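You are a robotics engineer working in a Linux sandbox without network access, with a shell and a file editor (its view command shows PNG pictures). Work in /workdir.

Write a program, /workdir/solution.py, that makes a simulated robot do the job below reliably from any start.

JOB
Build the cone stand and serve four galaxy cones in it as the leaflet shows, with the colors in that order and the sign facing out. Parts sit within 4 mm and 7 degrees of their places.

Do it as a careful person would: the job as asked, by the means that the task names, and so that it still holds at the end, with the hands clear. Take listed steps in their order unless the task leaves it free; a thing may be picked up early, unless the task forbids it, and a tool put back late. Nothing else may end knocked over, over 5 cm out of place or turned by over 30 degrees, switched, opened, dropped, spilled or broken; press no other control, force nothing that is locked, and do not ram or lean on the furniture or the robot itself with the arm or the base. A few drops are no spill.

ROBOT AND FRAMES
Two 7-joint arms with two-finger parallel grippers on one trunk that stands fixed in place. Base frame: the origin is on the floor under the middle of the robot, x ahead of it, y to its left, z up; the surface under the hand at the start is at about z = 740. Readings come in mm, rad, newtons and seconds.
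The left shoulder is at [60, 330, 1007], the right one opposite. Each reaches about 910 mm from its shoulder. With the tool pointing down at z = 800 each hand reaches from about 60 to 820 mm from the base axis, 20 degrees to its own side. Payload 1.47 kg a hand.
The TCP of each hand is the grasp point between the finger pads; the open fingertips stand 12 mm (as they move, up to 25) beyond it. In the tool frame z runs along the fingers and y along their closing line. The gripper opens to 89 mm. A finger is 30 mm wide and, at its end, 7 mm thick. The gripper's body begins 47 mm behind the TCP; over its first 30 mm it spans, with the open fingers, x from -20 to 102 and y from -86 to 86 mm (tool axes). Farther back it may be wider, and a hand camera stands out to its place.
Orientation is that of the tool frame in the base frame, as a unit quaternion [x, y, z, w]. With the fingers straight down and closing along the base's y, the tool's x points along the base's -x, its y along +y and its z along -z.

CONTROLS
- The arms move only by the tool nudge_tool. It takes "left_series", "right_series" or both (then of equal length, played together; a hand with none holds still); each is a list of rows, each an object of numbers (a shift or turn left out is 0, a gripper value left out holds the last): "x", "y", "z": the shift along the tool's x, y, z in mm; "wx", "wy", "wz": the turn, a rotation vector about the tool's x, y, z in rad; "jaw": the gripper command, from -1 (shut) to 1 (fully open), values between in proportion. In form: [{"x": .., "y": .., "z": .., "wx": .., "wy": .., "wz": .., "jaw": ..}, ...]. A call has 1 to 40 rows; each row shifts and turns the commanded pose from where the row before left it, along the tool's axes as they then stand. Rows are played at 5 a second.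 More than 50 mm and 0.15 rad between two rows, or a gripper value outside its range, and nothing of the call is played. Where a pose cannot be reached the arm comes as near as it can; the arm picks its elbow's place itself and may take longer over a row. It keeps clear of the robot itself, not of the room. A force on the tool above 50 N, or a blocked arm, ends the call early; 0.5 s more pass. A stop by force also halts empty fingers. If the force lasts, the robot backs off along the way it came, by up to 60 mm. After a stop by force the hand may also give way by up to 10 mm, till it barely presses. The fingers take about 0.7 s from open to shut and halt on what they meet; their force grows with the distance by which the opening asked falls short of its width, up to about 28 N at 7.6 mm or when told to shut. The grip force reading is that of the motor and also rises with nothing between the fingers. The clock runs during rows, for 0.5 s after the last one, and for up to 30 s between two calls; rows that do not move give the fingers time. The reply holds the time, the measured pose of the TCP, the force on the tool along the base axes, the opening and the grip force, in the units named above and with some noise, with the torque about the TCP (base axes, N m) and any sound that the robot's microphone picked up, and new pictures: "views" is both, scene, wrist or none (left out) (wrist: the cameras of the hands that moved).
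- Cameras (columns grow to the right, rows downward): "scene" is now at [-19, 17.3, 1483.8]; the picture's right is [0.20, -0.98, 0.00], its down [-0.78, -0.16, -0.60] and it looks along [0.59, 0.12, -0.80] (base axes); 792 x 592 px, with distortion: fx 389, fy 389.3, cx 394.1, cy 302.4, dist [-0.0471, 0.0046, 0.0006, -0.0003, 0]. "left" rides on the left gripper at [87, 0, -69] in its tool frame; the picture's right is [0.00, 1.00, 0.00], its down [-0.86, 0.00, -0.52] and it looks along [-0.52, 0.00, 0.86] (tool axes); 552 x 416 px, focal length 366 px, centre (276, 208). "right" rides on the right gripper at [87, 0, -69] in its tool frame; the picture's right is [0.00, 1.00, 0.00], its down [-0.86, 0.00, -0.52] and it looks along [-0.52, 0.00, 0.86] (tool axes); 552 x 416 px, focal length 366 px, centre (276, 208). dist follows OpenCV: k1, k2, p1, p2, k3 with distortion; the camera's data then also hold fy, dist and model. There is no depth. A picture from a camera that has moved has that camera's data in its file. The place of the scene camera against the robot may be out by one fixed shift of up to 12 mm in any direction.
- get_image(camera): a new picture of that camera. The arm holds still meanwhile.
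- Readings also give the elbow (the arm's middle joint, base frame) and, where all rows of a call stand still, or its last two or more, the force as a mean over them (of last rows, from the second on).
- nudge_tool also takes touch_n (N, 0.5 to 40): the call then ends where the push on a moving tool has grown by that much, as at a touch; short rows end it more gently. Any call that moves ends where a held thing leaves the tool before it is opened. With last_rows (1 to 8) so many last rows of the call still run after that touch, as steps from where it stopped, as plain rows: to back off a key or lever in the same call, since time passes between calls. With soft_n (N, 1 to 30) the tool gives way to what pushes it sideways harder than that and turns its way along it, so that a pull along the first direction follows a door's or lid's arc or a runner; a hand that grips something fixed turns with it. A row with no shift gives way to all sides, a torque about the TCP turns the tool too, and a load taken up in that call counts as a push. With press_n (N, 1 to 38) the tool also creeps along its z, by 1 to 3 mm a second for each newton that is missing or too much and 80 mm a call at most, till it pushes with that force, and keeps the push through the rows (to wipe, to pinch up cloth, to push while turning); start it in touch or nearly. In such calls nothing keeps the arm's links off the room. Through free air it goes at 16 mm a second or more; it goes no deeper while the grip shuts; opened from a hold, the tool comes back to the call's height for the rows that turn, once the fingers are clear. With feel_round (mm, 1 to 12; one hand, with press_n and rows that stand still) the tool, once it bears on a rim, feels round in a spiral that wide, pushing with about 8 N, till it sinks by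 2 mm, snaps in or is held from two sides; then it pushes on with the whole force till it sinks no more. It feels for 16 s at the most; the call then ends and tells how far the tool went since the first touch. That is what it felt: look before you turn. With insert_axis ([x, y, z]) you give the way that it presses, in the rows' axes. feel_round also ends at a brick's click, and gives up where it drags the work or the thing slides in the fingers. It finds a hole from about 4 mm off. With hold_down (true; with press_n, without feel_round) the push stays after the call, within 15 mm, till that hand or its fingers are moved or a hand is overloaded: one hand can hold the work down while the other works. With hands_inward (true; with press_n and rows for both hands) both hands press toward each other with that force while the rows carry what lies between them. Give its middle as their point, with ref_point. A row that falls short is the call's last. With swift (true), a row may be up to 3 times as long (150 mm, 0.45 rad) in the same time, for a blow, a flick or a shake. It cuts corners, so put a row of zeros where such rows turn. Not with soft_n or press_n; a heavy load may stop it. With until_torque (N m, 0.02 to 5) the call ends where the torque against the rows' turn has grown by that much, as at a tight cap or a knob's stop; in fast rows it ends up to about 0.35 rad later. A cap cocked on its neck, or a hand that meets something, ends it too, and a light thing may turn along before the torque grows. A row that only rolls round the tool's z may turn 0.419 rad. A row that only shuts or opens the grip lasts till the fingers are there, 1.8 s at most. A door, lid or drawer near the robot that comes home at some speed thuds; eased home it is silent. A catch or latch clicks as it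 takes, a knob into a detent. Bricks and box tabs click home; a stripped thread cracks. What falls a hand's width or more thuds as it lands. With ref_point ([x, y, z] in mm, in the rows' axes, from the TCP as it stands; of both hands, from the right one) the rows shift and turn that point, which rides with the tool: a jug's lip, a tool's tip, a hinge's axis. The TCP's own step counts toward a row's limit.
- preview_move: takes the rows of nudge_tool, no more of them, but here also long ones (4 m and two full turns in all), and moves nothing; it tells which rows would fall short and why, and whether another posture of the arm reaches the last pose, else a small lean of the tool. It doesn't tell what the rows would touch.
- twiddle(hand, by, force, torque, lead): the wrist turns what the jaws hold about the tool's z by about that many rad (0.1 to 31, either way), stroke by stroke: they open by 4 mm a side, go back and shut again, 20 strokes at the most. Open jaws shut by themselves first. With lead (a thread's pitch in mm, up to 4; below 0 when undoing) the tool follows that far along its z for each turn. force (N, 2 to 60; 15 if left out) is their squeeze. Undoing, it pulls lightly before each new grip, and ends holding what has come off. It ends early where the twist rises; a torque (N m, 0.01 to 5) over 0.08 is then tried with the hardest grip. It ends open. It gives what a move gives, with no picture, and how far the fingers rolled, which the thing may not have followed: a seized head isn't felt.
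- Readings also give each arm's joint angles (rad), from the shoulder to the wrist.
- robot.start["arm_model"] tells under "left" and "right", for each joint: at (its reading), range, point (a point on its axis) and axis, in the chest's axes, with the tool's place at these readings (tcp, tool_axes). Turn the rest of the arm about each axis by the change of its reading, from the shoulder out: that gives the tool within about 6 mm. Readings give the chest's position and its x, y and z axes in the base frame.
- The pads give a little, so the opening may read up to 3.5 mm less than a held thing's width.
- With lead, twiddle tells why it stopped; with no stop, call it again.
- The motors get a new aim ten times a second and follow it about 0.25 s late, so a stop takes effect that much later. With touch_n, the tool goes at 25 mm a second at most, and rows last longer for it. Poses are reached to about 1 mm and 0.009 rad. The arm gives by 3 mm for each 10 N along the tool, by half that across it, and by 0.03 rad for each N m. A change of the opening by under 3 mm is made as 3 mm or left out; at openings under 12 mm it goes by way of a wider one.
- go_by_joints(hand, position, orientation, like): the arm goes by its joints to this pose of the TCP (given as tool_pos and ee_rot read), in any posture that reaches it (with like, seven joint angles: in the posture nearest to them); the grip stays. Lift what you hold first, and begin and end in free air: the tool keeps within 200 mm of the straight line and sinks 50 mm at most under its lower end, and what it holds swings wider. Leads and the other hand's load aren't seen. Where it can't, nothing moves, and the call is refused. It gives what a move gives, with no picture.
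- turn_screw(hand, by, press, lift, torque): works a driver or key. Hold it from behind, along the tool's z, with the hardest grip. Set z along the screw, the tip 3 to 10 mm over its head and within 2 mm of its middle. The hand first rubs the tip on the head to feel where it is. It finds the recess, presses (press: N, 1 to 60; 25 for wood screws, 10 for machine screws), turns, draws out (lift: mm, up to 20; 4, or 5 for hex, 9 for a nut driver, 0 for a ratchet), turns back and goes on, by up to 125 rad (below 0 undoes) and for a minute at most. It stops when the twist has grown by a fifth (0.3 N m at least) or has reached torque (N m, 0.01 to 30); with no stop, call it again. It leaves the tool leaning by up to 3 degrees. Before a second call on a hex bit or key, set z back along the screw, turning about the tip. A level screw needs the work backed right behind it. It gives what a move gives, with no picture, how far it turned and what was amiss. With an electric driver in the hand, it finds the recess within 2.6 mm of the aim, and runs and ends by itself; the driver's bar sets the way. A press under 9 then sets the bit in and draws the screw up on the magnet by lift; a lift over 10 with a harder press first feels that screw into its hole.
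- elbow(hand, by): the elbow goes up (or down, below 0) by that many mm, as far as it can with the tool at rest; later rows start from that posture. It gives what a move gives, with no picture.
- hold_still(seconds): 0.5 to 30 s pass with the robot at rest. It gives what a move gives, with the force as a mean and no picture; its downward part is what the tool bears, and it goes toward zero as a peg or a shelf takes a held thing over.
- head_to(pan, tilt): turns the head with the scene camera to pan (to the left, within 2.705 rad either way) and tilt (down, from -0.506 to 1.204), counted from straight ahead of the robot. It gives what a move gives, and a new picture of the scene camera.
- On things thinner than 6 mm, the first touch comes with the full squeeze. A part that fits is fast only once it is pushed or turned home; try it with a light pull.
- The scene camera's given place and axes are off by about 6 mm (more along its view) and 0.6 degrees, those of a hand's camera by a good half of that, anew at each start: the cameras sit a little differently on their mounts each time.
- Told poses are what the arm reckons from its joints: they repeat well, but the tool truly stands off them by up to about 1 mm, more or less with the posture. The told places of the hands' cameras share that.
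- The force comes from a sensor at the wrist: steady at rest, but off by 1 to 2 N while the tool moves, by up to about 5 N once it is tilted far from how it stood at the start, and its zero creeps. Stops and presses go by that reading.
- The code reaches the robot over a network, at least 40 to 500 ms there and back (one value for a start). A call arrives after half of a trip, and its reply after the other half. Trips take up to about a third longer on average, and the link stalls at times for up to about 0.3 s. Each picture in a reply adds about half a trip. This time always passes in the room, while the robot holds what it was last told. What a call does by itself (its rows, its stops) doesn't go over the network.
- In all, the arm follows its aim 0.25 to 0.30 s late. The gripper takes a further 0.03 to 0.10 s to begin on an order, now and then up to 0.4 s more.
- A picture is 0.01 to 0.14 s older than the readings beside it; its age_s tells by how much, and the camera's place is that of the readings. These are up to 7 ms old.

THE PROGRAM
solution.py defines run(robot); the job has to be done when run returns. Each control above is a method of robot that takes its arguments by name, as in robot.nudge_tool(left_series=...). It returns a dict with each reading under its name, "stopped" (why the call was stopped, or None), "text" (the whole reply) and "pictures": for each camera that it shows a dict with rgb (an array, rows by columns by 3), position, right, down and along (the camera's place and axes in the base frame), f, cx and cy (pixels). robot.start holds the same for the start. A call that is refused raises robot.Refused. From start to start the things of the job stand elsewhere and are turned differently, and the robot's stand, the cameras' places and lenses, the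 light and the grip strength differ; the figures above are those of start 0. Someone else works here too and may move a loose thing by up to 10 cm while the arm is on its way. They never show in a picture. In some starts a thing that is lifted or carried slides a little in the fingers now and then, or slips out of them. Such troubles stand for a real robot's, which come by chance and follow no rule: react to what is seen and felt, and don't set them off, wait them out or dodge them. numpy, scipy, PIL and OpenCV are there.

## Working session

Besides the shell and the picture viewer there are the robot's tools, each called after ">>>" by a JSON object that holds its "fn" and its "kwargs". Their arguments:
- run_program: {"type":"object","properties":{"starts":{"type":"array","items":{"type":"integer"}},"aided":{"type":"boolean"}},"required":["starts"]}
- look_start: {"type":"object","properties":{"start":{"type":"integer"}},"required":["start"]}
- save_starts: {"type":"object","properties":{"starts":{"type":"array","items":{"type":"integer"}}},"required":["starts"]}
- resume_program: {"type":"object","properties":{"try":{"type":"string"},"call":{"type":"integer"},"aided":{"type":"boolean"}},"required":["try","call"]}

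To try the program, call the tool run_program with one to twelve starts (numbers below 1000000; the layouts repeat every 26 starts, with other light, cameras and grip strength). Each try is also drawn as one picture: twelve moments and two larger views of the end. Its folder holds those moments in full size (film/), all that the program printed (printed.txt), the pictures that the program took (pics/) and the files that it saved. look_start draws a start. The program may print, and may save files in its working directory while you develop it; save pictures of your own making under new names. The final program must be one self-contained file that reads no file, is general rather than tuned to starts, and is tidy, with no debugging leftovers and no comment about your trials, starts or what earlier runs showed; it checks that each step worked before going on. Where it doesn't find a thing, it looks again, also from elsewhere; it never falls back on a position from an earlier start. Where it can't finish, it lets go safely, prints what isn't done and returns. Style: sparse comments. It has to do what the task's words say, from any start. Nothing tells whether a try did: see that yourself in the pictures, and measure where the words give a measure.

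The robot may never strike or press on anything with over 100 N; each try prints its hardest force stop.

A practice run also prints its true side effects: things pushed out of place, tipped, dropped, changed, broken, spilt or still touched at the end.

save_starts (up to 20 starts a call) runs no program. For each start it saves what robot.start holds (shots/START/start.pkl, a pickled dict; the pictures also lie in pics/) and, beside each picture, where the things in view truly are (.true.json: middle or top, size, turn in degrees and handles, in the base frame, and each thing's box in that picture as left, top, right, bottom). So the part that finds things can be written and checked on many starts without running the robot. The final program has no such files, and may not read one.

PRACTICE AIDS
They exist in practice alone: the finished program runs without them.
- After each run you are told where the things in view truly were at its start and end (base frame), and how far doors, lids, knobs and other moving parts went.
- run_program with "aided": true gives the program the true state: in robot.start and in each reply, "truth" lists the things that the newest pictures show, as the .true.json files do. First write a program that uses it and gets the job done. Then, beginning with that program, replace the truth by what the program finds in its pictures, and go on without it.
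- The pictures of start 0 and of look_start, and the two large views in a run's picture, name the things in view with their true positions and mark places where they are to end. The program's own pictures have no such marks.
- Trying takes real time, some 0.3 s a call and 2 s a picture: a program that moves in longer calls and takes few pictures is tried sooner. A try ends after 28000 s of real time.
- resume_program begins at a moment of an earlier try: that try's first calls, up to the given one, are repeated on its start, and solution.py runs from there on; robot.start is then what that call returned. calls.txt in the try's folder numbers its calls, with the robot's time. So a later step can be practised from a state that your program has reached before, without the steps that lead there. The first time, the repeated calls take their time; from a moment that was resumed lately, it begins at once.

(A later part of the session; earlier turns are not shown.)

```bash
cd /workdir/dev; cat src/c_vision.py src/d_search.py
```

```text
# ---------------------------------------------------------------- pictures

class View:
    """A picture with its camera. mount is the camera's true place in the frame of its told place."""

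    def __init__(self, picture, mount, gap=None):
        self.told = frame(picture["along"], picture["right"], picture["position"])
        self.tool, self.gap = self.told @ inverse(CAMERA), gap
        self.f = np.array([picture["f"], picture.get("fy", picture["f"])])
        self.centre = np.array([picture["cx"], picture["cy"]]) - 0.5
        rgb = np.ascontiguousarray(picture["rgb"], np.uint8)
        if picture.get("dist") is not None:
            K = np.array([[self.f[0], 0, self.centre[0]], [0, self.f[1], self.centre[1]], [0, 0, 1]])
            rgb = cv2.undistort(rgb, K, np.array(picture["dist"], float))
        self.rgb = cv2.GaussianBlur(rgb.astype(np.float32), (0, 0), 0.6)
        self.size = np.array(rgb.shape[1::-1])
        log = np.log(cv2.GaussianBlur(self.rgb, (0, 0), 0.8) + 4)
        tints = np.dstack([log[..., 0] - log[..., 1], log[..., 1] - log[..., 2], log[..., 1]])
        self.tints = tints - self.table_tint(tints)
        self.maps = {}
        self.remount(mount)

    @staticmethod
    def table_tint(tints):
        samples, usual = tints[::4, ::4].reshape(-1, 3), np.array([0.23, 0.44, 4.97])
        mode = usual
        for _ in range(8):
            w = np.exp(-0.5 * (((samples - mode) / [0.05, 0.07, 0.3]) ** 2).sum(1))
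            mode = (w @ samples + 100 * usual) / (w.sum() + 100)
        return mode.astype(np.float32)

    def remount(self, mount):
        """Sets the camera's place, and the mask of where the fingers don't cover the picture."""
        self.T = self.told @ mount
        mask = np.zeros(self.size[::-1], np.uint8)
        if self.gap is not None:
            for box in finger_boxes(self.gap)[:8]:
                corners = self.project(carry(self.tool, box.corners))
                cv2.fillConvexPoly(mask, cv2.convexHull(corners.astype(np.int32)), 1)
            rough = np.allclose(mount, np.eye(4))
            mask = cv2.dilate(mask, cv2.getStructuringElement(cv2.MORPH_ELLIPSE, (41, 41) if rough else (11, 11)))
        mask[:3], mask[-3:], mask[:, :3], mask[:, -3:] = 1, 1, 1, 1
        self.free = (1 - mask).astype(np.float32)

    def without(self, things):
        """The mask of what is in view, less the things."""
        mask = np.zeros(self.size[::-1], np.uint8)
        for thing in things:
            for solid in thing.model.shown or thing.model.solids:
                corners = np.clip(self.project(carry(thing.T, solid.corners)), -2e4, 2e4)
                cv2.fillConvexPoly(mask, cv2.convexHull(corners.astype(np.int32)), 1)
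        return self.free * (1 - cv2.dilate(mask, np.ones((5, 5), np.uint8)))

    def project(self, points):
        local = (points - self.T[:3, 3]) @ self.T[:3, :3]
        return local[..., :2] / np.maximum(local[..., 2:], 5.0) * self.f + self.centre

    def project_poses(self, T, points):
        """The points of a thing at each of many poses, as complex pixel places."""
        local = (inverse(self.T) @ T)[:, :3].reshape(-1, 4) @ np.c_[points, np.ones(len(points))].T
        x, y, z = local.astype(np.float32).reshape(len(T), 3, -1).transpose(1, 0, 2)
        scale, f, centre = 1 / np.maximum(z, 5), self.f.tolist(), self.centre.tolist()
        return x * scale * f[0] + centre[0] + 1j * (y * scale * f[1] + centre[1])

    def ray(self, uv):
        d = (np.asarray(uv, float) - self.centre) / self.f
        return unit(np.concatenate([d, np.ones(d.shape[:-1] + (1,))], -1) @ self.T[:3, :3].T)

    def on_level(self, uv, z):
        d, eye = self.ray(uv), self.T[:3, 3]
        return eye + d * ((z - eye[2]) / np.minimum(d[..., 2:], -1e-3))

    def pick(self, image, uv):
        u, v = np.moveaxis(np.clip(np.rint(uv), 0, self.size - 1).astype(int), -1, 0)
        return image[v, u]

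    def cue(self, name):
        """A map that is above 0 on the named material, and about 1 where that is plain."""
        if name not in self.maps:
            a, b, light = np.moveaxis(self.tints, -1, 0)
            red = a - 0.35 * b
            terms = {
                "cone": lambda: [(b + 0.5 * a - 0.34) / 0.12, (0.15 - red - 0.1 * np.minimum(light, 0)) / 0.06],
                "wood": lambda: [(red - 0.07 * np.maximum(light, -0.8) - 0.085) / 0.05, (b + 0.32) / 0.1,
                                 (0.38 - b) / 0.08, (0.36 - red) / 0.06],
                "ball": lambda: [np.maximum(np.minimum(-b - 0.26, -light - 0.35), np.minimum(-b - 0.3, red - 0.12))
                                 / 0.12],
                "metal": lambda: [(-b - 0.13) / 0.08, (0.06 - red) / 0.05, (light + 0.75) / 0.2],
                "paper": lambda: [(-b - 0.08) / 0.08, (0.04 - red) / 0.05, (light + 0.25) / 0.2],
                "sign": lambda: [np.maximum(self.cue("paper"), self.cue("ball"))],
                "cap": lambda: [(red - 0.12) / 0.06, (b + 0.25) / 0.1],
                "dark": lambda: [-light / 0.4],
            }[name]()
            self.maps[name] = np.min(terms, 0).astype(np.float32)
        return self.maps[name]

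    def hidden(self, points, things):
        """Which points lie behind one of the things."""
        rays = unit(self.T[:3, 3] - points)
        steps = np.r_[2:30:3.0, 30:90:5.0, 90:300:14.0]
        steps = steps[steps < np.linalg.norm(self.T[:3, 3] - points, axis=1).min() - 20]
        if not len(steps):
            return np.zeros(len(points), bool)
        return (clearance(points[:, None] + rays[:, None] * steps[:, None], things, 2.0) < 0).any(1)

    def edges(self, uv, normals, cue, reach):
        """Offset along each normal to the likeliest edge, and that edge's strength."""
        s = np.arange(-reach - 4, reach + 4.1, 0.5)
        at = (uv[:, None] + normals[:, None] * s[:, None]).astype(np.float32)
        rgb = cv2.remap(self.rgb, at, None, cv2.INTER_LINEAR, borderMode=cv2.BORDER_REPLICATE)
        free = cv2.remap(self.free, at, None, cv2.INTER_NEAREST)
        slope = np.linalg.norm(rgb[:, 2:] - rgb[:, :-2], axis=2)
        k = np.arange(7, len(s) - 7)
        peak = (slope[:, k - 1] >= slope[:, k - 2]) & (slope[:, k - 1] > slope[:, k])
        strength = np.tanh(slope[:, k - 1] / (0.12 * rgb[:, k].mean(2) + 4))
        if cue != "any":
            c = cv2.remap(self.cue(cue), at, None, cv2.INTER_LINEAR, borderMode=cv2.BORDER_REPLICATE)
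            c = c if cue == "dark" else np.clip(c, -1.5, 1.5)
            step = (c[:, k - 3] + c[:, k - 6] - c[:, k + 3] - c[:, k + 6]) / 2
            strength = np.sqrt(strength) * np.clip(step / (0.8 if cue == "dark" else 1.4), 0, 1)
        strength = strength * peak * free[:, k]
        best = (strength * np.exp(-0.5 * (s[k] / (0.8 * reach)) ** 2)).argmax(1)
        rows = np.arange(len(uv))
        before, here, after = (slope[rows, k[best] - 1 + i] for i in (-1, 0, 1))
        fine = 0.25 * (before - after) / np.minimum(before - 2 * here + after, -1e-6)
        return s[k[best]] + np.clip(fine, -0.25, 0.25), strength[rows, best]


def trace(points, view, step=3.0):
    """Evenly spaced points along the convex outline of some points, with outward normals in the picture."""
    uv = view.project(points)
    order = cv2.convexHull(uv.astype(np.float32), returnPoints=False)[:, 0]
    order = np.r_[order, order[0]]
    sides = np.diff(uv[order], axis=0)
    ends = np.r_[0, np.cumsum(np.linalg.norm(sides, axis=1))]
    normals = unit(sides[:, ::-1] * [1, -1])
    at = np.arange(step / 2, ends[-1], max(step, ends[-1] / 400))
    i = np.clip(np.searchsorted(ends, at) - 1, 0, len(sides) - 1)
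    depth = np.maximum((points[order] - view.T[:3, 3]) @ view.T[:3, 2], 5.0)
    t = (at - ends[i]) / np.maximum(ends[i + 1] - ends[i], 1e-9)
    t = (t * depth[i] / (t * depth[i] + (1 - t) * depth[i + 1]))[:, None]
    return points[order[i]] * (1 - t) + points[order[i + 1]] * t, normals[i], uv[order]


def outline(thing, view, others=()):
    """The thing's edges that this view should show, as (points, normals, cue) groups."""
    model, groups = thing.model, []
    if not view.pick(view.free, view.project(carry(thing.T, model.core))).any():
        return []
    pieces = [trace(carry(thing.T, s.corners), view) for s in model.shown]
    for i, (points, normals, _) in enumerate(pieces):
        uv, keep = view.project(points) + normals, np.ones(len(points), bool)
        for j, (_, _, hull) in enumerate(pieces):
            if i != j:
                outward = np.diff(hull, axis=0)[:, ::-1] * [1, -1]
                keep &= ((uv[:, None] - hull[:-1]) * outward).sum(2).max(1) > 0
        groups.append((points[keep], normals[keep], model.cue))
    for rim, normal, cue in model.rims:
        rim = carry(thing.T, rim)
        if angle(thing.T[:3, :3] @ normal, view.T[:3, 3] - rim.mean(0)) < 78:
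            groups.append((*trace(rim, view, 2.0 if cue == "dark" else 3.0)[:2], cue))
    visible = []
    for points, normals, cue in groups:
        keep = view.pick(view.free, view.project(points)) > 0
        if keep.any():
            keep[keep] = ~view.hidden(points[keep], others)
        if keep.any():
            visible.append((points[keep], normals[keep], cue))
    return visible


def match(thing, view, others, reach):
    """Edge points of the model, their normals, the offsets to the edges seen, and the strengths of those."""
    groups = outline(thing, view, others)
    if not groups:
        return None
    found = [(points, normals, *view.edges(view.project(points), normals, cue, reach))
             for points, normals, cue in groups]
    return [np.concatenate(column) for column in zip(*found)]


NUDGES = np.array([twist(d) for d in np.eye(6) * 1e-4])


def fit(thing, views, spread, others=(), reaches=(10, 6, 4, 3, 2)):
    """Moves the thing onto the edges seen. spread: how far it may move along and about its own axes (mm, degrees).
    Returns the fitted thing, the share of its edges that were found, and how many were."""
    start, current = thing.T, thing.at(thing.T)
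    prior = 1 / np.r_[spread[:3], np.radians(spread[3:]), 0.4] ** 2
    share = count = 0
    for reach in reaches:
        rows, offsets, strengths, weights = [], [], [], []
        for view in views:
            found = match(current, view, others, reach)
            if found is None:
                continue
            points, normals, offset, strength = found
            local = carry(inverse(current.T), points)
            nudged = view.project(carry(current.T @ NUDGES, local)) - view.project(points)
            rows.append(np.c_[(nudged * normals).sum(2).T * 1e4, np.ones(len(points))])
            offsets.append(offset)
            strengths.append(strength)
            weights.append(np.full(len(points), min(0.3, 40 / len(points))))
        if not rows:
            return current, 0.0, 0
        J, offset, strength, weight = map(np.concatenate, (rows, offsets, strengths, weights))
        drift, step = np.r_[untwist(inverse(start) @ current.T), 0], np.zeros(7)
        for scale in np.linspace(reach, max(0.6, reach / 5), 5):
            w = weight * strength / (1 + ((offset - J @ step) / scale) ** 2) ** 2 / max(0.7, reach / 3) ** 2
            step = np.linalg.solve(J.T @ (J * w[:, None]) + np.diag(prior), J.T @ (w * offset) - prior * drift)
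        current = current.at(current.T @ twist(step))
        good = (np.abs(offset - J @ step) < 1.3) & (strength > 0.25)
        share, count = good.mean(), good.sum()
    return current, share, count


def calibrate(base, views):
    """The camera's mount and the base's pose that explain the base's edges in all of one hand's views."""
    sights = []
    for view in views:
        seen, share, count = fit(base, [view], (8, 8, 8, 1.5, 1.5, 2), reaches=(14, 10, 6, 4, 3, 2))
        if share > 0.6 and count > 250:
            points, normals, offset, strength = match(seen, view, (), 2)
            good = strength > 0.25
            target = ((view.project(points) * normals).sum(1) + offset)[good]
            sights.append((view, carry(inverse(seen.T), points[good]), normals[good], target))
    if len(sights) < 3:
        return None
    spread = np.r_[5, 5, 1, 1e-3, 1e-3, 0.05, 4, 4, 4, [0.01] * 3, 0.5, ([0.4] * 3 + [6e-4] * 3) * len(sights)]

    def errors(x):
        d, out = x * spread, [x]
        for i, (view, local, normals, target) in enumerate(sights):
            camera = view.told @ twist(d[13 + 6 * i:19 + 6 * i]) @ twist(d[6:12])
            points = carry(inverse(camera) @ base.T @ twist(d[:6]), local)
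            miss = ((points[:, :2] / points[:, 2:] * view.f + view.centre) * normals).sum(1) + d[12] - target
            out.append(miss / np.sqrt(1 + np.abs(miss) / 0.5) / 0.6)
        return np.concatenate(out)

    d = least_squares(errors, np.zeros(len(spread))).x * spread
    return twist(d[6:12]), base.T @ twist(d[:6])


# ---------------------------------------------------------------- searching pictures

def resting(kind):
    """The ways in which a thing can rest, as poses over the origin."""
    def spun(T, step, span=360):
        return turn("z", np.arange(0, span, step)) @ T

    level = shift(z=TABLE)
    return level @ np.concatenate({
        "base": lambda: [spun(shift(z=9), 5, 180)],
        "rail": lambda: [spun(shift(z=22), 4, 180)],
        "topping board": lambda: [spun(shift(20, -40), 5, 180)],
        "leaflet": lambda: [turn("z", np.arange(-30, 31, 3)) @ shift(-6)],
        "cone": lambda: [spun(shift(z=14) @ turn("y", 78.3), 15)],
        "pillar": lambda: [shift(z=np.array([42, 51])), spun(shift(z=12) @ turn("y", 90), 15, 180)],
        "ball": lambda: [shift(z=np.array([23, 31]))],
        "wafer": lambda: [spun(shift(z=7) @ turn("y", 90), 10, 180)],
        "sign": lambda: [spun(shift(z=5) @ turn("x", -90), 10, 180)],
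    }[kind]())


def surround(model, T, view):
    """Pixel places just outside the outline at each pose, with their weights."""
    if model.beside is not None:
        return view.project_poses(T, model.beside), 1 / len(model.beside)
    hull, ways = view.project_poses(T, model.hull), np.exp(2j * np.pi * np.arange(12) / 12).astype(np.complex64)
    outermost = np.stack([(hull * way.conj()).real.argmax(1) for way in ways], 1)
    corners = np.take_along_axis(hull, outermost, 1) + ways * (5 * view.f[0] / distance(T, view.T) + 1)[:, None]
    sides = np.roll(corners, -1, 1) - corners
    lengths = np.tile(np.abs(sides), 3)
    return np.concatenate([corners + sides * t for t in (0.15, 0.5, 0.85)], 1), lengths / lengths.sum(1)[:, None]


def likeness(model, T, views, masks):
    """For each pose, how far the views show the thing's material inside its outline and none just outside."""
    sums = np.zeros((2, len(T), 2))
    for view, mask in zip(views, masks):
        votes = np.dstack([mask * np.clip(2 * view.cue(model.cue), -1, 1), mask])
        shown = np.flatnonzero(np.abs(view.project(T[:, :3, 3]) - view.centre).max(1) < 300 + model.radius)
        for part in np.split(shown, range(2000, len(shown), 2000)) if len(shown) else ():
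            inside = view.project_poses(T[part], model.core), 1 / len(model.core)
            for i, (at, weight) in enumerate([inside, surround(model, T[part], view)]):
                seen = cv2.remap(votes, at.real.astype(np.float32), at.imag.astype(np.float32), cv2.INTER_NEAREST)
                sums[i, part] += np.stack([(seen[..., k] * weight).sum(1) for k in (0, 1)], 1)
    return [0.6, -0.4] @ (sums[..., 0] / (sums[..., 1] + 0.2))


def search(kind, views, ignored, count, area=((200, 1000), (-560, 720))):
    """The likeliest poses of a kind of thing on the table, best first."""
    ways, model = resting(kind), MODELS[kind]
    masks = [view.without(ignored) for view in views]
    step = 5 if model.radius < 70 else 10
    spots = grid(np.arange(*area[0], step), np.arange(*area[1], step), [0])
    poses = []
    for level in np.unique(ways[:, 2, 3].round()):
        uvs = [view.project(spots + [0, 0, level]) for view in views]
        seen = [view.pick(mask, uv) for view, mask, uv in zip(views, masks, uvs)]
        votes = sum(w * (view.pick(view.cue(model.cue), uv) > 0) for view, w, uv in zip(views, seen, uvs))
        seeds = spots[votes > 0.3 * sum(seen)]
        poses.append((pose(p=seeds)[:, None] @ ways[ways[:, 2, 3].round() == level]).reshape(-1, 4, 4))
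    poses = np.concatenate(poses)
    scores = likeness(model, poses, views, masks)
    found = []
    while len(found) < count and len(poses) and scores.max() > 0.2:
        best = Thing(kind, poses[scores.argmax()])
        found.append(best)
        keep = best.gap(poses[:, :3, 3]) > (8 if model.radius < 70 else 20)
        poses, scores = poses[keep], scores[keep]
    return found


def spread_of(thing, slack=6.0):
    """How far a fit may move a resting thing along and about its own axes."""
    upward = np.abs(thing.T[2, :3])
    if thing.model.beside is not None or thing.kind == "cone board":
        return np.r_[slack, slack, 1.5, 0.3, 0.3, slack / 2]
    lean = {"ball": 14, "cone": 5, "wafer": 4, "sign": 3}.get(thing.kind, 2)
    spins = np.where(upward > 0.7, 2 * slack if thing.kind != "sign" else slack / 2, lean)
    return np.r_[np.where(upward > 0.7, min(slack, 4), slack), spins[:2], spins[2] if thing.kind == "sign" else 1e-3]


def settle(guesses, views, others, slack=6.0):
    """Fits each guess and returns the one whose edges are found best, with the share and count of those."""
    return max((fit(guess, views, spread_of(guess, slack), others) for guess in guesses), key=lambda found: found[1])


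def colour_of(ball, views):
    tints = np.vstack([view.pick(view.tints, uv)[view.pick(view.free, uv) > 0]
                       for view in views for uv in [view.project(carry(ball.T, ball.model.core))]])
    return np.median(tints, 0)[:2]


def name_colours(tints, names):
    """Gives each tint one of the names, none twice."""
    rows, columns = linear_sum_assignment([[np.linalg.norm(t - COLOURS[n]) for n in names] for t in tints])
    return {row: names[column] for row, column in zip(rows, columns)}


def find(kind, count, views, ignored, others, guesses=(), **where):
    """Up to count things of a kind that both colours and edges bear out."""
    masks, rated = [view.without(ignored) for view in views], []
    for guess in [*guesses, *search(kind, views, ignored, 2 * count + 5, **where)]:
        thing, share, edges = settle([guess], views, others)
        score = likeness(thing.model, thing.T[None], views, masks)[0] + share
        if edges > 20 and score > 0.9:
            rated.append((score, thing))
    found = []
    for score, thing in sorted(rated, key=lambda pair: -pair[0]):
        if len(found) < count and all(other.gap(carry(thing.T, thing.model.core)).min() > -3 for other in found):
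            found.append(thing)
            thing.score = score
    return found
```

```bash
cd /workdir/dev; cat src/e_arm.py src/f_grips.py
```

```text
# ---------------------------------------------------------------- the arms

class Linkage:
    """One arm's kinematics."""

    STRETCH, WRIST_BACK, WRIST_SIDE = 646.5, 247.0, 76.0

    def __init__(self, start, side):
        model, chest = start["arm_model"][side], pose(np.transpose(start["chest axes"]), start["chest position"])
        self.zero, self.low, self.high = np.array(model["at"]), *(np.array(model["range"]).T + [[0.06], [-0.06]])
        self.low[3], self.low[5], self.high[5], self.high[6] = 0.5, -0.9, 2.3, 2.6
        self.points, self.axes = carry(chest, model["point"]), unit(model["axis"]) @ chest[:3, :3].T
        self.tool = chest @ pose(Rotation.from_matrix(np.transpose(model["tool_axes"])).as_matrix(), model["tcp"])
        self.cross = np.array([np.cross(np.eye(3), axis) for axis in self.axes])
        self.shoulder = np.r_[self.points[0, :2], self.points[1, 2]]

    def forward(self, q):
        """The tool's poses, and a point on and the direction of each joint's axis."""
        d = (np.atleast_2d(q) - self.zero)[:, :, None, None]
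        turns = np.eye(3) + np.sin(d) * self.cross + (1 - np.cos(d)) * (self.cross @ self.cross)
        R, t, points, axes = np.tile(np.eye(3), (len(d), 1, 1)), 0, [], []
        for j in range(7):
            points.append(R @ self.points[j] + t)
            axes.append(R @ self.axes[j])
            R = R @ turns[:, j]
            t = points[-1] - R @ self.points[j]
        return pose(R, t) @ self.tool, np.stack(points, 1), np.stack(axes, 1)

    def spare(self, T):
        """How much farther the arm could stretch at these poses."""
        z = T[..., :3, 2]
        d = T[..., :3, 3] - self.WRIST_BACK * z - self.shoulder
        along = (d * z).sum(-1)
        return self.STRETCH - np.hypot(along, np.linalg.norm(d - along[..., None] * z, axis=-1) - self.WRIST_SIDE)

    def solve(self, T, seed=None):
        """Joint angles for the poses with the elbow up, and whether they reach them."""
        T = T.reshape(-1, 4, 4)
        if seed is None:
            q = np.tile([0, 0.3, 0, 1.4, 0, 1.2, 0], (len(T), 1))
            q[:, 0] = np.radians(heading(T[:, :3, 3] - self.WRIST_BACK * T[:, :3, 2] - self.shoulder))
            q[:, 0] *= np.sign(self.axes[0, 2])
        else:
            q = np.array(np.broadcast_to(seed, (len(T), 7)))
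        for i in range(30):
            now, points, axes = self.forward(q)
            if i == 0:
                x = T[:, :3, 0]
                q[:, 6] += np.arctan2((np.cross(now[:, :3, 0], x) * axes[:, 6]).sum(1), (now[:, :3, 0] * x).sum(1))
                continue
            spin = Rotation.from_matrix(T[:, :3, :3] @ np.swapaxes(now[:, :3, :3], 1, 2)).as_rotvec()
            miss = np.c_[T[:, :3, 3] - now[:, :3, 3], 250 * spin]
            size = np.linalg.norm(miss, axis=1)
            Jt = np.concatenate([np.cross(axes, now[:, None, :3, 3] - points), 250 * axes], 2)
            J = np.swapaxes(Jt, 1, 2)
            ease = -q * [0, 0, 0.3, 0, 0.05, 0, 0] * (i < 20)
            wanted = miss * np.minimum(1, 120 / (size[:, None] + 1e-9)) - (J @ ease[..., None])[..., 0]
            damping = np.eye(6) * (20 + 15 * size[:, None, None])
            q = q + ease + (Jt @ np.linalg.solve(J @ Jt + damping, wanted[..., None]))[..., 0]
            q[:, :6] = np.clip(q[:, :6], self.low[:6], self.high[:6])
        q[:, 6] = (q[:, 6] + np.pi) % (2 * np.pi) - np.pi
        return q, (size < 1.0) & (np.abs(q[:, 6]) < self.high[6])

    def balls(self, q):
        """Centres and radii of balls that fill the arm from the upper arm to the gripper."""
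        T, points, axes = self.forward(q)
        flange, neck = (T[:, :3, 3] - back * T[:, :3, 2] for back in (180, self.WRIST_BACK))
        elbow = points[:, 3] - axes[:, 3] * ((points[:, 3] - points[:, 2]) * axes[:, 3]).sum(1)[:, None]
        wrist = points[:, 5] - axes[:, 5] * ((points[:, 5] - neck) * axes[:, 5]).sum(1)[:, None]
        spans = [(flange, neck, 3, 44), (neck, wrist, 3, 58), (wrist, elbow, 7, 66), (elbow, self.shoulder, 3, 70)]
        centres = [a + (b - a) * i / count for a, b, count, _ in spans for i in range(count)]
        return np.stack(centres, 1), np.array([radius for *_, count, radius in spans for _ in range(count)])

    def room(self, q, things):
        centres, radii = self.balls(q)
        return (clearance(centres, things, 90.0) - radii).min(1)


class Trouble(Exception):
    """Something didn't go as planned; the step is to be looked at and tried again."""


def between(A, B, step=10.0, degrees=5.0):
    """Poses along the straight way from A to B, without A."""
    d = Rotation.from_matrix(A[:3, :3].T @ B[:3, :3]).as_rotvec()
    count = int(max(1, np.ceil(distance(A, B) / step), np.ceil(np.degrees(np.linalg.norm(d)) / degrees)))
    t = np.arange(1, count + 1)[:, None] / count
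    return pose(A[:3, :3] @ Rotation.from_rotvec(d * t).as_matrix(), A[:3, 3] + (B - A)[:3, 3] * t)


class Arm(Linkage):
    def __init__(self, robot, side, readings):
        super().__init__(robot.start, side)
        self.robot, self.side, self.readings = robot, side, readings
        self.mount = np.eye(4)
        self.load = None

    def read(self, name):
        return np.array(self.readings[f"{self.side}_{name}"], float)

    @property
    def T(self):
        return pose(Rotation.from_quat(self.read("ee_rot")).as_matrix(), self.read("tool_pos"))

    @property
    def q(self):
        return self.read("joint angles")

    @property
    def gap(self):
        return float(self.read("finger_gap"))

    def call(self, control, **arguments):
        """Runs a control and returns why it was stopped, if it was."""
        try:
            reply = getattr(self.robot, control)(**arguments)
        except self.robot.Refused as refusal:
            raise Trouble(f"{control} was refused: {refusal}")
        self.readings.update(reply)
        return reply["stopped"]

    def play(self, rows, **options):
        for i in range(0, len(rows), 40):
            stopped = self.call("nudge_tool", **{f"{self.side}_series": rows[i:i + 40]}, **options)
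            if stopped:
                return stopped

    def follow(self, poses, **options):
        steps = [untwist(inverse(a) @ b) for a, b in zip([self.T, *poses], poses)]
        return self.play([dict(zip(("x", "y", "z", "wx", "wy", "wz"), step.tolist())) for step in steps], **options)

    def slide(self, T, step=10.0, **options):
        return self.follow(between(self.T, T, step, min(step / 2, 7)), **options)

    def reach(self, T, step=10.0, **options):
        """A straight move that ends within a fraction of a millimetre."""
        for _ in range(3):
            stopped = self.slide(T, step, **options)
            if stopped:
                raise Trouble(f"the {self.side} hand was stopped: {stopped}")
            if distance(self.T, T) < 0.35 and np.linalg.norm(untwist(inverse(self.T) @ T)[3:]) < 0.005:
                break
        if distance(self.T, T) > 2.5:
            raise Trouble(f"the {self.side} hand fell short by {distance(self.T, T):.0f} mm")

    def open_to(self, gap):
        self.play([{"jaw": float(np.clip(2 * gap / OPEN - 1, -1, 1))}, {}, {}])

    def look(self):
        self.call("hold_still", seconds=0.5)
        return View(self.robot.get_image(camera=self.side)["pictures"][self.side], self.mount, self.gap)

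    def path_room(self, q, things, gap, load):
        """The room round the hand, the arm and the load at each of these postures."""
        T = self.forward(q)[0]
        room = np.minimum(hand_room(T, gap, things), self.room(q, things) + 10)
        if load is not None:
            room = np.minimum(room, clearance(carry(T @ load.T, load.model.shell), things).min(1))
        return room

    def raised(self, q, level, pull, gap, load):
        """The posture with the tool turned as in q, but with hand and load above a level and nearer to the shoulder."""
        T = self.forward(q)[0][0]
        points = hand_skin(gap) if load is None else np.vstack([hand_skin(gap), carry(load.T, load.model.shell)])
        rise, inward = max(0, level - carry(T, points)[:, 2].min()), unit((self.shoulder - T[:3, 3]) * [1, 1, 0])
        for extra in range(0, 200, 10):
            high = moved(T, UP * rise + inward * (pull + extra))
            if self.spare(high) > min(self.spare(T), 15) - 1:
                break
        return self.solve(high, q)[0][0]

    def route(self, start, goal, things, gap, load):
        """Postures along a clear way from one posture to another, or None."""
        for level, pull in [(855, 0), (900, 0), (900, 70), (970, 0), (970, 90), (1040, 0), (1040, 120), (0, 0)]:
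            corners = [start, *[self.raised(q, level, pull, gap, load) for q in (start, goal)], goal]
            path = np.vstack([start] + [np.linspace(a, b, 2 + int(np.abs(b - a) @ [30, 30, 24, 24, 12, 12, 6]))[1:]
                                        for a, b in zip(corners, corners[1:])])
            room, T = self.path_room(path, things, gap, load), self.forward(path)[0]
            needed = np.minimum(room[0] + distance(T, T[0]) / 10, room[-1] + distance(T, T[-1]) / 10) - 2
            if (room >= np.minimum(needed, 14)).all():
                return path
        return None

    def travel(self, T, things):
        """Takes the hand to a pose by a clear way."""
        goal, reached = self.solve(T)
        path = self.route(self.q, goal[0], things, self.gap, self.load) if reached[0] else None
        if path is None:
            raise Trouble(f"no clear way for the {self.side} hand")
        poses = self.forward(path)[0]
        poses, rows = [*(poses @ inverse(poses[0]) @ self.T)[1:-1], T], [self.T]
        for here, after in zip(poses, [*poses[1:], None]):
            if after is None or len(between(rows[-1], after, 36, 7.5)) > 1:
                rows.extend(between(rows[-1], here, 36, 7.5))
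        stopped = self.follow(rows[1:])
        if stopped:
            raise Trouble(f"the {self.side} hand was stopped: {stopped}")
        sag = self.balls(goal)[0][0, -3, 2] - self.balls(self.q)[0][0, -3, 2]
        if sag > 25:
            self.call("elbow", hand=self.side, by=float(sag))
        if distance(self.T, T) > 3:
            self.reach(T)

    def swing(self, T):
        """Goes by the joints to a pose high above the table, in the usual posture."""
        self.call("go_by_joints", hand=self.side, position=T[:3, 3].tolist(), like=self.solve(T)[0][0].tolist(),
                  orientation=Rotation.from_matrix(T[:3, :3]).as_quat().tolist())


# ---------------------------------------------------------------- grips

STAND_OFF = 70.0


class Grips:
    """The ways to hold a kind of thing: the tool's pose in the thing's frame, the width held and a cost.
    spins are the turns that leave the thing as it is; play is how much wider the fingers open to take it."""

    def __init__(self, kind, contacts, pitches, depths, best_pitch, play, spins):
        thing, rows = Thing(kind, np.eye(4)), []
        skin = np.vstack([solid.skin(2.0) for solid in thing.model.solids])
        sides = (0, 180) if spins == 360 else (0,)
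        for (x, z, fuss), pitch, depth, side in itertools.product(contacts, pitches, depths, sides):
            tip = turn("z", side) @ shift(x, 0, z) @ turn("y", -pitch) @ turn("x", 180) @ shift(z=depth)
            points = carry(inverse(tip), skin)
            width = 2 * np.abs(points[(np.abs(points[:, 0]) < 15) & (np.abs(points[:, 2] + 20) < 18.5), 1]).max()
            T = tip @ shift(z=-fingertip(width))
            if thing.gap(carry(T, hand_skin(width + 5))).min() > 0:
                rows.append((T, width, fuss + abs(pitch - best_pitch) / 30 + (depths[0] - depth) / 3))
        self.T, self.width, self.cost = map(np.array, zip(*rows))
        self.play, self.spins = play, turn("z", np.arange(0, 360, spins))


GRIPS = {
    "sign": Grips("sign", [(0, 15, 0), (-26, 15, 1), (26, 15, 1)], range(-60, 61, 15), (9,), 0, 36, 360),
    "pillar": Grips("pillar", [(0, 27, 0)], range(-60, 91, 15), (11, 6), 30, 20, 15),
    "rail": Grips("rail", [(0, 0, 0)], range(-30, 31, 15), (9,), 0, 16, 180),
    "cone": Grips("cone", [(0, 53, 0), (0, 25, 2), (0, 0, 3), (0, -25, 4)], range(-165, 166, 15), (11, 6), 45, 12, 10),
    "ball": Grips("ball", [(0, -11, 0)], range(-60, 61, 10), (7,), 20, 16, 15),
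    "wafer": Grips("wafer", [(0, 25, 0)], range(-60, 91, 15), (10, 5), 30, 18, 15),
}


def takings(kind):
    """The turns under which a grip can be taken, with their costs: a pillar has two ends, and the sign tips in
    its holder."""
    spins = GRIPS[kind].spins
    if kind == "pillar":
        spins = np.concatenate([spins, turn("x", 180) @ spins])
    if kind == "sign":
        leans = np.arange(-18, 19, 2)
        return shift(z=-22) @ turn("x", leans) @ shift(z=22), np.abs(leans) / 2
    return spins, np.zeros(len(spins))


def awkwardness(arm, poses, widths, play, things, rise=0.0):
    """A cost for having the hand at each pose, coming or going along its fingers, and holding its width at that
    rise above it. Infinite where that can't be done."""
    T, widths = poses.reshape(-1, 4, 4), np.broadcast_to(widths, poses.shape[:-2]).ravel()
    spare = np.minimum(arm.spare(T), arm.spare(moved(T, UP * rise)))
    room = np.where((spare > 0) & (T[:, 2, 2] < 0.1), 10.0, 0.0)
    checks = [(play, 0, 0, []), (play, 0, 0, things), (0, 0, 0, things), (play, 25, 0, things), (play, 60, 0, things)]
    for wider, back, up, near in checks + [(0, 0, up, things) for up in np.arange(rise, 10, -35)]:
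        live = room > 1
        if live.any():
            at = moved(T[live], UP * up) @ shift(z=-back)
            room[live] = np.minimum(room[live], hand_room(at, widths[live] + wider, near, 10) + back / 20)
    cost, live = np.full(len(T), np.inf), room > 1
    if live.any():
        q, reached = arm.solve(T[live])
        links = arm.room(q, things)
        cost[live] = np.where(reached & (links > 0), (10 - room[live]) ** 2 / 14 + np.maximum(15 - links, 0) / 8
                              + 6 / (2 + spare[live] / 4) + 0.12 * (q[:, [2, 4, 6]] ** 2).sum(1), np.inf)
    return cost.reshape(poses.shape[:-2])


def way_out(arm, T, part, width, things):
    """Poses that take a gripped part from where it rests up into free air, or None."""
    upright = angle(part.axis, UP) < 20 or (part.kind == "pillar" and angle(part.axis, -UP) < 20)
    if upright:
        height = {"cone": 75, "wafer": 35, "sign": 20}.get(part.kind, 12)
        firsts = [part.axis * np.sign(part.axis[2]) * height]
    else:
        firsts = [UP * 12] + [d for length in (15, 30, 50) for d in ring(length, 4, 12)]
    inward = unit((arm.shoulder - T[:3, 3]) * [1, 1, 0])
    points = carry(part.T, part.model.shell)
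    least = np.minimum(clearance(points, things), 3) - 1.2
    for first, second in itertools.product(firsts, (UP * 50, UP * 50 + inward * 15, UP * 45 + inward * 40)):
        offsets = np.vstack([np.linspace(0 * first, first, 8)[1:], np.linspace(first, first + second, 14)[1:]])
        poses = moved(T, offsets)
        if (arm.spare(poses).min() > -1 and (clearance(points + offsets[7 * upright:, None], things) > least).all()
                and hand_room(poses, width, things).min() > 0.5):
            return poses[[6, -1]]
    return None


def viewpoints(arm, target, things, reach, count, tilts=(0, 20, 40), taken=()):
    """Tool poses from which the camera sees a thing well, as unlike each other as may be."""
    ways = grid(np.arange(0, 360, 45), tilts, np.arange(0, 360, 45))
    cameras = (pose(p=target.p) @ turn("z", ways[:, 0]) @ turn("y", -ways[:, 1]) @ turn("x", 180)
               @ turn("z", ways[:, 2]) @ shift(0, 0.08 * reach, -reach))
    T = cameras @ inverse(CAMERA)
    cost = awkwardness(arm, T, OPEN, 0, things) + ways[:, 1] / 40
    points, others = carry(target.T, target.model.core[:16]), [thing for thing in things if thing is not target]
    good = np.flatnonzero(cost < 4)
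    if not len(good):
        return []
    T, eyes = T[good], cameras[good, :3, 3]
    rays = points[:, None] + unit(eyes[:, None] - points)[:, :, None] * np.arange(12, 150, 5.0)[:, None]
    cost, chosen = cost[good] + 8 * (clearance(rays, others, 2.0) < 0).any(2).mean(1), list(taken)
    for _ in range(count):
        unlike = [np.minimum(angle(T[:, :3, 0], other[:3, 0]) / 35, 2.5) * (target.kind == "base")
                  + np.minimum(angle((other @ CAMERA)[:3, 3] - target.p, eyes - target.p), 35) / 10 for other in chosen]
        chosen.append(T[(cost - np.min(unlike or [0], 0)).argmin()])
    return chosen[len(taken):]
```

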